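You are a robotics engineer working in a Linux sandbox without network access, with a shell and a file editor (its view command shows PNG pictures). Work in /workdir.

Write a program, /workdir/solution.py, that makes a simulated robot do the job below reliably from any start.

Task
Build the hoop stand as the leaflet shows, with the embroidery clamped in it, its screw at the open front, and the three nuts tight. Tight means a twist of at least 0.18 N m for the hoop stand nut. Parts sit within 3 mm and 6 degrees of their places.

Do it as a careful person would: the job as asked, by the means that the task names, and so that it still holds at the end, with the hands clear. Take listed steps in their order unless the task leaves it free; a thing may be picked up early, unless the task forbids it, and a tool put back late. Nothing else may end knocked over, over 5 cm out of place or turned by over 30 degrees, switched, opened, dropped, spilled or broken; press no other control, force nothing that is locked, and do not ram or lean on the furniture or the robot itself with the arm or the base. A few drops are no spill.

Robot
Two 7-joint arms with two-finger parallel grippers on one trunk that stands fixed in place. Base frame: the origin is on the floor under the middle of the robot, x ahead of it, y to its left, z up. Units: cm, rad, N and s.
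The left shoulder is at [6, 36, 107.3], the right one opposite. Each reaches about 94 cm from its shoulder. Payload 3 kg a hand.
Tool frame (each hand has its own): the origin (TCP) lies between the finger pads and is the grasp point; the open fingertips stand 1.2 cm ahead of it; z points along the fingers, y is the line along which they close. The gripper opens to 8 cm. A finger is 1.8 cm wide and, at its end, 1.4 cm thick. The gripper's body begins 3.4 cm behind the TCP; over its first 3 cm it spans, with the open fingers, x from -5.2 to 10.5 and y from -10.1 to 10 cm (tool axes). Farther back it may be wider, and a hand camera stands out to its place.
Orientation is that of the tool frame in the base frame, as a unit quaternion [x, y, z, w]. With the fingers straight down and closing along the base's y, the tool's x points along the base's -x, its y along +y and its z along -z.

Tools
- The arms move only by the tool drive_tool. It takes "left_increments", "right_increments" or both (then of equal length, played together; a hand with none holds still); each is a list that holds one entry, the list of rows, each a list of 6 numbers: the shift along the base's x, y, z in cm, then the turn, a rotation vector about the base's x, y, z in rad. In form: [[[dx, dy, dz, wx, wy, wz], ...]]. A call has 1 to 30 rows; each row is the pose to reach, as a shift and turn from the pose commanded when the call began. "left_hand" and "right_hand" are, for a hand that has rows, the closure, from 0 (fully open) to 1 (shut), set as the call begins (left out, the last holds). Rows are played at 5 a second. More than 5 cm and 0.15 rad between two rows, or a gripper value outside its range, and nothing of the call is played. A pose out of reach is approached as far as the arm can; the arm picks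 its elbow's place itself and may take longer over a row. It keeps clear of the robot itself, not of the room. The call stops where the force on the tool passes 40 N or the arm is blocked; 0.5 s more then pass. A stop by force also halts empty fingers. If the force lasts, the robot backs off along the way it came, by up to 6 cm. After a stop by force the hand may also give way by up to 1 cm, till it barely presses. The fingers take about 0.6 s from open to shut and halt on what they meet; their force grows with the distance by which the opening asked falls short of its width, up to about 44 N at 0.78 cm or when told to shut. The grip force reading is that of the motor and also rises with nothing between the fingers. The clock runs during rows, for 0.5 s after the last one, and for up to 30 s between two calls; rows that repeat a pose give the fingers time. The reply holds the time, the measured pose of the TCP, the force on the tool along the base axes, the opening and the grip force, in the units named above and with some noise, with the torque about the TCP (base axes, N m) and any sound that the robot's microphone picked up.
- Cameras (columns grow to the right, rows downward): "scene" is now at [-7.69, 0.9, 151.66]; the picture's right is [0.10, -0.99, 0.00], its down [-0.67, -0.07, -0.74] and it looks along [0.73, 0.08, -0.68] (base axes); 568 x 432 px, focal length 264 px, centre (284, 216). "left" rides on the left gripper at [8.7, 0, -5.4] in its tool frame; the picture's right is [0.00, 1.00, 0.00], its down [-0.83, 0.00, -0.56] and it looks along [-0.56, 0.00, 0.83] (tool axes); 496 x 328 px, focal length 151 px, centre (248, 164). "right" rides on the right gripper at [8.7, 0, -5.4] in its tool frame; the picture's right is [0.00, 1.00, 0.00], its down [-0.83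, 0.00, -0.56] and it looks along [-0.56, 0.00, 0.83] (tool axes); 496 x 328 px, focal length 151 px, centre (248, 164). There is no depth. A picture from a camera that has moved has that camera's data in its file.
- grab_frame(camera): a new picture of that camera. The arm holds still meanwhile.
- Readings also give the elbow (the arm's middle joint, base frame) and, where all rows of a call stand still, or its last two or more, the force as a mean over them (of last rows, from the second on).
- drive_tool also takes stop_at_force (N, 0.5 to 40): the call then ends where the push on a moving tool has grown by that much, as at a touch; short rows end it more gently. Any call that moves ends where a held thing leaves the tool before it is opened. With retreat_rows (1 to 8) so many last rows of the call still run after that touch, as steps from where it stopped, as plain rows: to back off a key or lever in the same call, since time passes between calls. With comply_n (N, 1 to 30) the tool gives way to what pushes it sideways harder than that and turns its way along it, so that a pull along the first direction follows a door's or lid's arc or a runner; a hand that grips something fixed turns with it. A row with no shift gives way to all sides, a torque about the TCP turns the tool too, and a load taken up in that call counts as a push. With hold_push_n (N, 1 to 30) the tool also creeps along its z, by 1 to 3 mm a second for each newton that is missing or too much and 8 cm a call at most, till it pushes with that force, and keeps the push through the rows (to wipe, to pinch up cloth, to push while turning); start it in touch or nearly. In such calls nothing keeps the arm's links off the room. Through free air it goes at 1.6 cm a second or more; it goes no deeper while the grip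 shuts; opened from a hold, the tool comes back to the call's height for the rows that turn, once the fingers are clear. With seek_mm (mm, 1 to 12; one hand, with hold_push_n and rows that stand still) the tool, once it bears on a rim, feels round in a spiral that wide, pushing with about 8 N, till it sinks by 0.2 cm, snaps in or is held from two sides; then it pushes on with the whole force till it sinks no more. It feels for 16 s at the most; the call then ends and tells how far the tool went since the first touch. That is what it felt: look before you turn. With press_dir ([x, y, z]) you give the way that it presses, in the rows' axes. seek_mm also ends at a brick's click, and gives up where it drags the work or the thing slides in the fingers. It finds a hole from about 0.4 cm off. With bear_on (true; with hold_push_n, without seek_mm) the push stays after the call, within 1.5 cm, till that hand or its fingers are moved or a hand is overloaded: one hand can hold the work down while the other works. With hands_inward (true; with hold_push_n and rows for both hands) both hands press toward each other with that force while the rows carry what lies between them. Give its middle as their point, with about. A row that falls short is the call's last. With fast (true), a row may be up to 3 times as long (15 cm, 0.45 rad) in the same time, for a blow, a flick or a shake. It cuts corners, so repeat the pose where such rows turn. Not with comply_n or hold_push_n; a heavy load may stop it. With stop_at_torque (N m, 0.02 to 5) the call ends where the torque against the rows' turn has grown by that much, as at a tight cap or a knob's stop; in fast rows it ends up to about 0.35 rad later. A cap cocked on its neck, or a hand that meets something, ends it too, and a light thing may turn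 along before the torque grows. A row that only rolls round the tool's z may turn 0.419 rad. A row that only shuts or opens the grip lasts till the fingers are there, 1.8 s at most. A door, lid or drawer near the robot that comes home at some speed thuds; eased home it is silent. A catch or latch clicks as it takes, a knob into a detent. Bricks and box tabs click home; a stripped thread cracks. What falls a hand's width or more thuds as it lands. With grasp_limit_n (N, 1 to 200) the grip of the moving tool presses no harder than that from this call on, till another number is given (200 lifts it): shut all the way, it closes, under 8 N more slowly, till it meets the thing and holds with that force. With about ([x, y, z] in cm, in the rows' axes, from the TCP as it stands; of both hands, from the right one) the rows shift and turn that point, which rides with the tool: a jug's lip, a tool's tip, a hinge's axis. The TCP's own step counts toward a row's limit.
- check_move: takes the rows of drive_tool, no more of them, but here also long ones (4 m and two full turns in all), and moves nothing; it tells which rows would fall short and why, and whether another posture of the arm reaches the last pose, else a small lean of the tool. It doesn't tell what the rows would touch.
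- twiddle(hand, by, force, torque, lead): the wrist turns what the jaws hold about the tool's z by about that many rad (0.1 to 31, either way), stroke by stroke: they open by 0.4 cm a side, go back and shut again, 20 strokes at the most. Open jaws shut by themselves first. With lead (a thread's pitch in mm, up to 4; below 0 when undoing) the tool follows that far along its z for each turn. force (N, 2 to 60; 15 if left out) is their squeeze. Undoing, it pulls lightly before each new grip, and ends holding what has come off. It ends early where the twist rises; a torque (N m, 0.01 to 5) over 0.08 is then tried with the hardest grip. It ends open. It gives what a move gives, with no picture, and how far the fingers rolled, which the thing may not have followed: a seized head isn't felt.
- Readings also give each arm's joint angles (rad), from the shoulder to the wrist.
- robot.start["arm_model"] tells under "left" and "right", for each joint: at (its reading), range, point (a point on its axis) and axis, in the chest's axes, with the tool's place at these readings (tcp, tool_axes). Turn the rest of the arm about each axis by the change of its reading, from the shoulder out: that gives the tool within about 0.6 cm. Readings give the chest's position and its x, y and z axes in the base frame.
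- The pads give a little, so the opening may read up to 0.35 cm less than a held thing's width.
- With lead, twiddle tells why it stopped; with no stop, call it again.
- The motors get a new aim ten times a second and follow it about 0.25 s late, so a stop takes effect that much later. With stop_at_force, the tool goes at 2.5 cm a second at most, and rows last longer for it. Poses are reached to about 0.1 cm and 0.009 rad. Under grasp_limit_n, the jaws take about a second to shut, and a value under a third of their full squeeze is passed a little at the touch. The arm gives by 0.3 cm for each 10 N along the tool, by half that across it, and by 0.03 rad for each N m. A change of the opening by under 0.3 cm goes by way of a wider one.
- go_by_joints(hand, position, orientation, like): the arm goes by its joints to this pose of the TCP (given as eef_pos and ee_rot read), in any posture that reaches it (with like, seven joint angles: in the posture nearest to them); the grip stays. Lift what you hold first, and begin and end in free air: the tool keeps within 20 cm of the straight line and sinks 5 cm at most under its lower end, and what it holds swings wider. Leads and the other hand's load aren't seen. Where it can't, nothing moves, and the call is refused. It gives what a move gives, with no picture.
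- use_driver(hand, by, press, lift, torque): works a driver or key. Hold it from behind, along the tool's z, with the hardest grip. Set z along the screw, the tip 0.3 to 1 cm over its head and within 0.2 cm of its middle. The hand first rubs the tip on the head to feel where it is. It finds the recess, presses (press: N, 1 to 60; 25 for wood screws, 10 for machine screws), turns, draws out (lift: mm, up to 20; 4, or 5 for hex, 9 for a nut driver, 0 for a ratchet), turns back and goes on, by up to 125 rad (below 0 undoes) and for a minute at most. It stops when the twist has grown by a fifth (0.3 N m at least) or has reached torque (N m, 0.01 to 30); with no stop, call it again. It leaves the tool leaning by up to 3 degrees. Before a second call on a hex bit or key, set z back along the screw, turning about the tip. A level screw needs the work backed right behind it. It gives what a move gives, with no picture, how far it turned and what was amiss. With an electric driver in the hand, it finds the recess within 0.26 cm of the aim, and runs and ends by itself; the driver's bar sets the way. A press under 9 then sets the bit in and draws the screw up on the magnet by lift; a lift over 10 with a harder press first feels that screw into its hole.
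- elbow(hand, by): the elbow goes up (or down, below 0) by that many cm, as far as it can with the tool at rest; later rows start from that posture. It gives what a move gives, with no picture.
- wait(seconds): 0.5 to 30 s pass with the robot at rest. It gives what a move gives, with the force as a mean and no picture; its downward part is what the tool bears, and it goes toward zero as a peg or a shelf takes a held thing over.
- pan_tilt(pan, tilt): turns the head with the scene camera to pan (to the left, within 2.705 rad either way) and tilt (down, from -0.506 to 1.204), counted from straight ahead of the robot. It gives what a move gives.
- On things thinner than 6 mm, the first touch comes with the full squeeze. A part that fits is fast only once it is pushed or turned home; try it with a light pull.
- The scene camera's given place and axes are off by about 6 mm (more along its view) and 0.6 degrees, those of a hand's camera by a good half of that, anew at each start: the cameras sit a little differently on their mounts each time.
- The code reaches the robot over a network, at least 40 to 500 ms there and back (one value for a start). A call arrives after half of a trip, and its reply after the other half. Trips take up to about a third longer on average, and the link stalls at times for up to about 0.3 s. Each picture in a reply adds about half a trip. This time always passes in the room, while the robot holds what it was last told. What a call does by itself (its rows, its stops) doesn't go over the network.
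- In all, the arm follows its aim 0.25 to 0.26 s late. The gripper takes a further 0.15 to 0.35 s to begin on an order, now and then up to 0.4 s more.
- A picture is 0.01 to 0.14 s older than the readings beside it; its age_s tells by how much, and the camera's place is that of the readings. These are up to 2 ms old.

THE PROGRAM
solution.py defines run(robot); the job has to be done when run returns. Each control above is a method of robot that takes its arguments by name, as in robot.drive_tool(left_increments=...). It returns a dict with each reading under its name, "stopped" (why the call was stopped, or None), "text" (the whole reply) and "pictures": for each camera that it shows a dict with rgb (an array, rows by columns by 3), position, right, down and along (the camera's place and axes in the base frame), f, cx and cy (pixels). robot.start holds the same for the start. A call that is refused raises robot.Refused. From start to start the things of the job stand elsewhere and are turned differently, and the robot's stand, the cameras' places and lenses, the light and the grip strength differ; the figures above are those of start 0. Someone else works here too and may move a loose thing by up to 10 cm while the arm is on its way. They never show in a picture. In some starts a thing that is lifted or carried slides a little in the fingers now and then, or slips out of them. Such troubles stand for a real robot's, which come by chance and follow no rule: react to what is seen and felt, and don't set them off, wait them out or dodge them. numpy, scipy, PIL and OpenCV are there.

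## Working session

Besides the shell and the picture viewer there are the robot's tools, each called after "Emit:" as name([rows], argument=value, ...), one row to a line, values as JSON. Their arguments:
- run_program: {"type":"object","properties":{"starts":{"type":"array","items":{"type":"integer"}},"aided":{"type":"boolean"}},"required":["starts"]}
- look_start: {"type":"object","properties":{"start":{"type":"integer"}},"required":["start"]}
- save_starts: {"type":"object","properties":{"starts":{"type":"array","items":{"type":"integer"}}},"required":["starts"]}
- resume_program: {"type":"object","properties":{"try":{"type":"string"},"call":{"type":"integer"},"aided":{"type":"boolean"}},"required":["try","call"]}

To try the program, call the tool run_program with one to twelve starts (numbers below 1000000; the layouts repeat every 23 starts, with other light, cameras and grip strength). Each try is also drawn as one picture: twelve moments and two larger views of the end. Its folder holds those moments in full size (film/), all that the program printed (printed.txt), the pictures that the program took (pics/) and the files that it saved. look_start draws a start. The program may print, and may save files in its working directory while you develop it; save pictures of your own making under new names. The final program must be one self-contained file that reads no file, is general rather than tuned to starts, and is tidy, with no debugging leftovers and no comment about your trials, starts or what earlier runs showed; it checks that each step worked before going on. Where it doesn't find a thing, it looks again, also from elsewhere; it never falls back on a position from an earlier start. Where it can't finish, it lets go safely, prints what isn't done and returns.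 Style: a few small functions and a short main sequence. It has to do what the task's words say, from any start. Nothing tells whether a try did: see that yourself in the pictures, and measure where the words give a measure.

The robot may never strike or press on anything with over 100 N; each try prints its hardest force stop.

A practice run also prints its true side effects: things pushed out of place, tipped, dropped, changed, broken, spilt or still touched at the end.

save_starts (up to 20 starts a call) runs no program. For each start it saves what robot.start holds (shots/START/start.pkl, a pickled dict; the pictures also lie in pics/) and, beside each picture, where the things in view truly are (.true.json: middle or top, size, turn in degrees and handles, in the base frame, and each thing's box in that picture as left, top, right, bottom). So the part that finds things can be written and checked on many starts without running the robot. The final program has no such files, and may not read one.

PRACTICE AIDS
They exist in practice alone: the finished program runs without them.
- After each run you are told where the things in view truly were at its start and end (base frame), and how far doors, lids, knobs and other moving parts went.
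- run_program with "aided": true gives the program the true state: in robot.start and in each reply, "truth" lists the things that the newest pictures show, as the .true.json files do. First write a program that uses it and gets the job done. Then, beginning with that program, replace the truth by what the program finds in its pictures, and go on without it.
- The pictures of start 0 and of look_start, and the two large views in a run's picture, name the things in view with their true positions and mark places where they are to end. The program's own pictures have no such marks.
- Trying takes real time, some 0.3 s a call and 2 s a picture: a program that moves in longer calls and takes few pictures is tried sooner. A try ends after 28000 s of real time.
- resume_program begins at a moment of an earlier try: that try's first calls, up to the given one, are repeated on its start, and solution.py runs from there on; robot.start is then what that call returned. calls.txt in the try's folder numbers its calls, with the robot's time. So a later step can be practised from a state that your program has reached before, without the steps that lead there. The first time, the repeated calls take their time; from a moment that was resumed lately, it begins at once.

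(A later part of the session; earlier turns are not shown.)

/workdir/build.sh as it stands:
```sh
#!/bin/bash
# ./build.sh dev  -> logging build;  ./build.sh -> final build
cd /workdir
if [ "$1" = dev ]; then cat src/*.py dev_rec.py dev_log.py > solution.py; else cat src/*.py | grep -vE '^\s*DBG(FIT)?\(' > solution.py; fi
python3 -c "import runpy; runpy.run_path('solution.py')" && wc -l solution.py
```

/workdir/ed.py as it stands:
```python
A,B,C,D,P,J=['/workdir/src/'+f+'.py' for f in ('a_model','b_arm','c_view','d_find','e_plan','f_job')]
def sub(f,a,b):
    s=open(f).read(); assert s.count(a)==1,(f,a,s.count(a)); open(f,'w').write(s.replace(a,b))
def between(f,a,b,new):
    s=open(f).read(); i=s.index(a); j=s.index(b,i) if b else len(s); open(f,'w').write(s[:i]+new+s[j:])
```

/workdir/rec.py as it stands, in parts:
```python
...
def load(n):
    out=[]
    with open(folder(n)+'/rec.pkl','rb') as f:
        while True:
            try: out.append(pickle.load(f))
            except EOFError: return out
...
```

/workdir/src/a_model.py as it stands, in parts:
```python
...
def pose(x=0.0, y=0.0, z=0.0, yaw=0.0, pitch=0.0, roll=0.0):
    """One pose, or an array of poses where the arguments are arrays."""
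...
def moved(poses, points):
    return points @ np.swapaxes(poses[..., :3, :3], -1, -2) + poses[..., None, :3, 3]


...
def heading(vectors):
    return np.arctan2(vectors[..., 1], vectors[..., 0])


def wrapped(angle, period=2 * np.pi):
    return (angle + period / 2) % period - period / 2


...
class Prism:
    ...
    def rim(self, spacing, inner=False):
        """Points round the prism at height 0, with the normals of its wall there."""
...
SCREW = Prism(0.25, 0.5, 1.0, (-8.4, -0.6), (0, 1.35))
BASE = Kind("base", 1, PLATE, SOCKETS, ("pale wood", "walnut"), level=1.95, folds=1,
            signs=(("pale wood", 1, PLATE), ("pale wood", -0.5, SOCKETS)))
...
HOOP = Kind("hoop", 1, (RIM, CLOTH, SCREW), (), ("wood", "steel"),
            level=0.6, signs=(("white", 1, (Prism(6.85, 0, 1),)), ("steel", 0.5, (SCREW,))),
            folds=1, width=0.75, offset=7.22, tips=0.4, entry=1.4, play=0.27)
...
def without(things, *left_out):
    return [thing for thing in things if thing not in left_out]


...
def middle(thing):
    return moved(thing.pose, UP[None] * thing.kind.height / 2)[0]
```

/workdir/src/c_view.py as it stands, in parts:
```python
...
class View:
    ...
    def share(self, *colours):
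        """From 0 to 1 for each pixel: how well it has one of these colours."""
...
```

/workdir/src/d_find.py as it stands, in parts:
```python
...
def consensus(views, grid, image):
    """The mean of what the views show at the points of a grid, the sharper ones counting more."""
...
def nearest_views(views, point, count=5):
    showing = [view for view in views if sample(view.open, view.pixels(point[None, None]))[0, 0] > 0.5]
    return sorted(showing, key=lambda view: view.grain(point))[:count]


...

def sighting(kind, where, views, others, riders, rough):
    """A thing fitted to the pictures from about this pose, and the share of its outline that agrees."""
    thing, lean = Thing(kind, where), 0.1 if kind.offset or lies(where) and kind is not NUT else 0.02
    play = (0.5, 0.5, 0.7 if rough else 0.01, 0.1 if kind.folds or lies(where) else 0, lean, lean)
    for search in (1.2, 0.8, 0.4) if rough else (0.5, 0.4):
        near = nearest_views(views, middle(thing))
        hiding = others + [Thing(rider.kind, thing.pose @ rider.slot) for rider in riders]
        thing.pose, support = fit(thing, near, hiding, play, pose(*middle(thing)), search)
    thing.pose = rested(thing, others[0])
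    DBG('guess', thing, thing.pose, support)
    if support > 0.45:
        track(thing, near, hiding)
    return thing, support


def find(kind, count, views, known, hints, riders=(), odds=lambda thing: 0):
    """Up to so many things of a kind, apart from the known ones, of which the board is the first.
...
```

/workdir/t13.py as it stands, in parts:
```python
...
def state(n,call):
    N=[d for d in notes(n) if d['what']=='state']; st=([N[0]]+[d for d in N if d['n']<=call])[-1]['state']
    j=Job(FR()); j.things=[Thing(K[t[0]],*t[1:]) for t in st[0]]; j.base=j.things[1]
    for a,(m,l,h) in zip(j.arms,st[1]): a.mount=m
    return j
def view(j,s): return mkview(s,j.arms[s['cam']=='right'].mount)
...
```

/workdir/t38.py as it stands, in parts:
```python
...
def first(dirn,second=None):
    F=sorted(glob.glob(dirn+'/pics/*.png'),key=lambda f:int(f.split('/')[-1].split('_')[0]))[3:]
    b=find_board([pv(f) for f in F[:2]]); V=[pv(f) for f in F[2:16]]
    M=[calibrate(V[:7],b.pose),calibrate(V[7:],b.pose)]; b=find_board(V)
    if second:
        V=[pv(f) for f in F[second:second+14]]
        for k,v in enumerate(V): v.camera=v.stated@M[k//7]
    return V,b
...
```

View /workdir/pics/a.png

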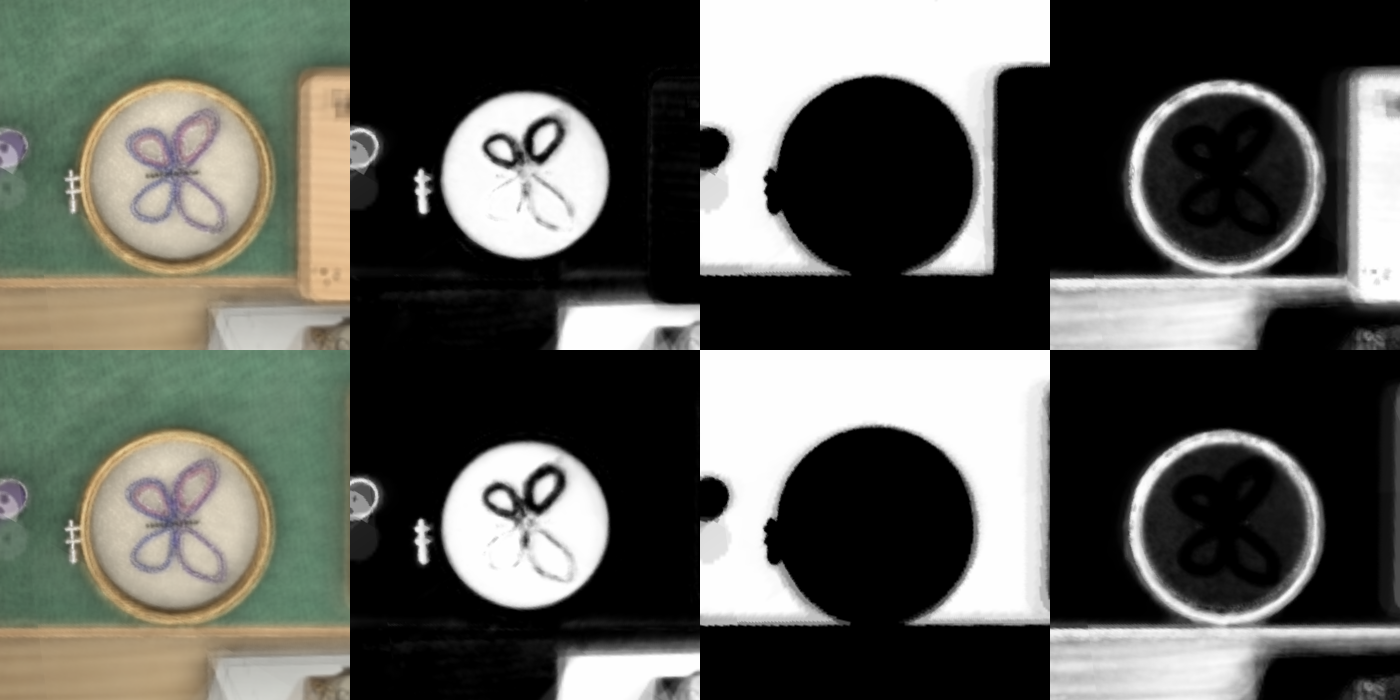

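```bash
cd /workdir && cat > e.py <<'E'
from ed import *
sub(D,'''def sighting(kind, where''','''def turned_to_screw(where, views):
    """A hoop's pose turned about its axis if the pictures clearly show its screw elsewhere on the rim."""
    turns = where @ pose(yaw=np.radians(np.arange(0, 360, 2)))
    shaft = (*SCREW.at, 0.75) + np.linspace(-1, 1, 15)[:, None] * (*SCREW.half, 0)
    on, beside = (consensus(views, moved(turns, shaft - (out, 0, 0)), lambda view: view.share("steel")).mean(1)
                  for out in (0, 1))
    steel = on - beside
    return turns[steel.argmax()] if steel.max() > steel[0] + 0.2 else where


def sighting(kind, where''')
sub(D,'''    DBG('guess', thing, thing.pose, support)
    if support > 0.45:
''','''    DBG('guess', thing, thing.pose, support)
    if support > 0.45:
        if kind is HOOP:
            thing.pose = turned_to_screw(thing.pose, near)
''')
E
python3 e.py && cat > t39.py <<'E'
from t38 import *
w=int(sys.argv[1]); T0=time.time()
if w==0:
    V,b=first('runs/036_start205'); base=find(BASE,1,V,[b],[]); print('205',np.degrees(heading(find(HOOP,1,V,[b]+base,[])[0].pose[:3,0])))
for f in sorted(glob.glob('runs/03[245]_start*/log.txt'))[::-1][w::2]:
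    n=f[6:8]+':'+f.split('start')[1].split('/')[0]; S=load(n); o=n; seen=set()
    for l in [l for l in open(f) if ' things ' in l]:
        k=int(l.split()[2][1:]); j=state(n,int(l.split()[0])); H=[t for t in j.things if t.kind is HOOP]
        if not H or (H[0].slot is None) in seen: continue
        h=H[0]; seen.add(h.slot is None); V=nearest_views([view(j,s) for s in S[k-13:k+1]],middle(h))
        e=[np.degrees(wrapped(heading(sighting(HOOP,h.pose@pose(yaw=y),V,without(j.things,h),(),False)[0].pose[:3,0])-heading(h.pose[:3,0]))) for y in (0,2.8)]
        o+=' %s(%.0f,%.0f)'%('' if h.slot is None else 'B',*e)
    print(o,end=' | ',flush=True)
E
export OMP_NUM_THREADS=1; (timeout 70 python3 t39.py 0 > /tmp/a0.txt 2>&1 & timeout 70 python3 t39.py 1 > /tmp/a1.txt 2>&1; wait); cat /tmp/a0.txt /tmp/a1.txt | cut -c1-900; echo
```

```text
205 94.34247332976723
35:169 (0,1) | 35:159 (0,-1) B(0,0) | 35:157 (-0,0) | 35:155 (-0,-0) B(1,1) | 35:153 (0,0) | 35:151 (0,0) | 34:149 (0,-0) | 34:147 (0,0) | 34:145 (0,-0) | 34:143 (0,0) B(2,2) | 34:141 (0,0) B(2,2) | 34:139 (0,-0) | 32:132 (-0,0) | 32:129 (0,0) B(1,1) | 32:125 (0,0) | 32:122 (0,0) | 32:118 (0,0) | 32:116 (0,-0) | 35:160 (0,-0) | 35:158 (-0,0) | 35:156 (0,-0) B(1,1) | 35:154 (0,0) B(-1,-1) | 35:152 (0,0) | 35:150 (0,-0) B(-1,159) | 34:148 (0,0) | 34:146 (0,0) | 34:144 (-0,-0) B(0,-0) | 34:142 (-0,0) B(2,2) | 34:140 (0,0) B(1,1) | 34:138 (0,0) | 32:130 (0,0) B(2,2) | 32:127 (-0,-0) | 32:123 (-0,0) B(1,1) | 32:119 (0,0) | 32:117 (0,0) | 32:115 (-0,0) B(1,2) | 
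```

```bash
cd /workdir && cmp solution.py old/final36.py && echo "solution.py is still the tried build"; diff -r old/src36 src
```

```text
solution.py is still the tried build
diff -r old/src36/d_find.py src/d_find.py
246a247,256
> def turned_to_screw(where, views):
>     """A hoop's pose turned about its axis if the pictures clearly show its screw elsewhere on the rim."""
>     turns = where @ pose(yaw=np.radians(np.arange(0, 360, 2)))
>     shaft = (*SCREW.at, 0.75) + np.linspace(-1, 1, 15)[:, None] * (*SCREW.half, 0)
>     on, beside = (consensus(views, moved(turns, shaft - (out, 0, 0)), lambda view: view.share("steel")).mean(1)
>                   for out in (0, 1))
>     steel = on - beside
>     return turns[steel.argmax()] if steel.max() > steel[0] + 0.2 else where
> 
> 
257a268,269
>         if kind is HOOP:
>             thing.pose = turned_to_screw(thing.pose, near)
```

```bash
cd /workdir && ./build.sh && diff old/final36.py solution.py | grep -c '^[<>]'; grep -cE 'DBG|open\(|pickle|truth' solution.py; awk 'length>120' solution.py | wc -l; cat > t40.py <<'E'
import runpy
from t38 import *
G=runpy.run_path('solution.py')
V,b=first('runs/036_start205'); b=G['Thing'](G['BOARD'],b.pose)
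base=G['find'](G['BASE'],1,V,[b],[]); print('205 hoop turn',np.degrees(heading(G['find'](G['HOOP'],1,V,[b]+base,[])[0].pose[:3,0])))
E
export OMP_NUM_THREADS=1; (timeout 50 python3 t8.py 5 2>&1 | grep -E 'built|Not done|Error|sim' | cut -c1-160) & timeout 50 python3 t40.py; wait
```

```text
1568 solution.py
12
3
0
205 hoop turn 94.34247332976723
The hoop stand is built and its nuts are tight.
5 sim 719.7999999999996 1606.6000000000083 calls 766 cpu 15.18558931350708
```

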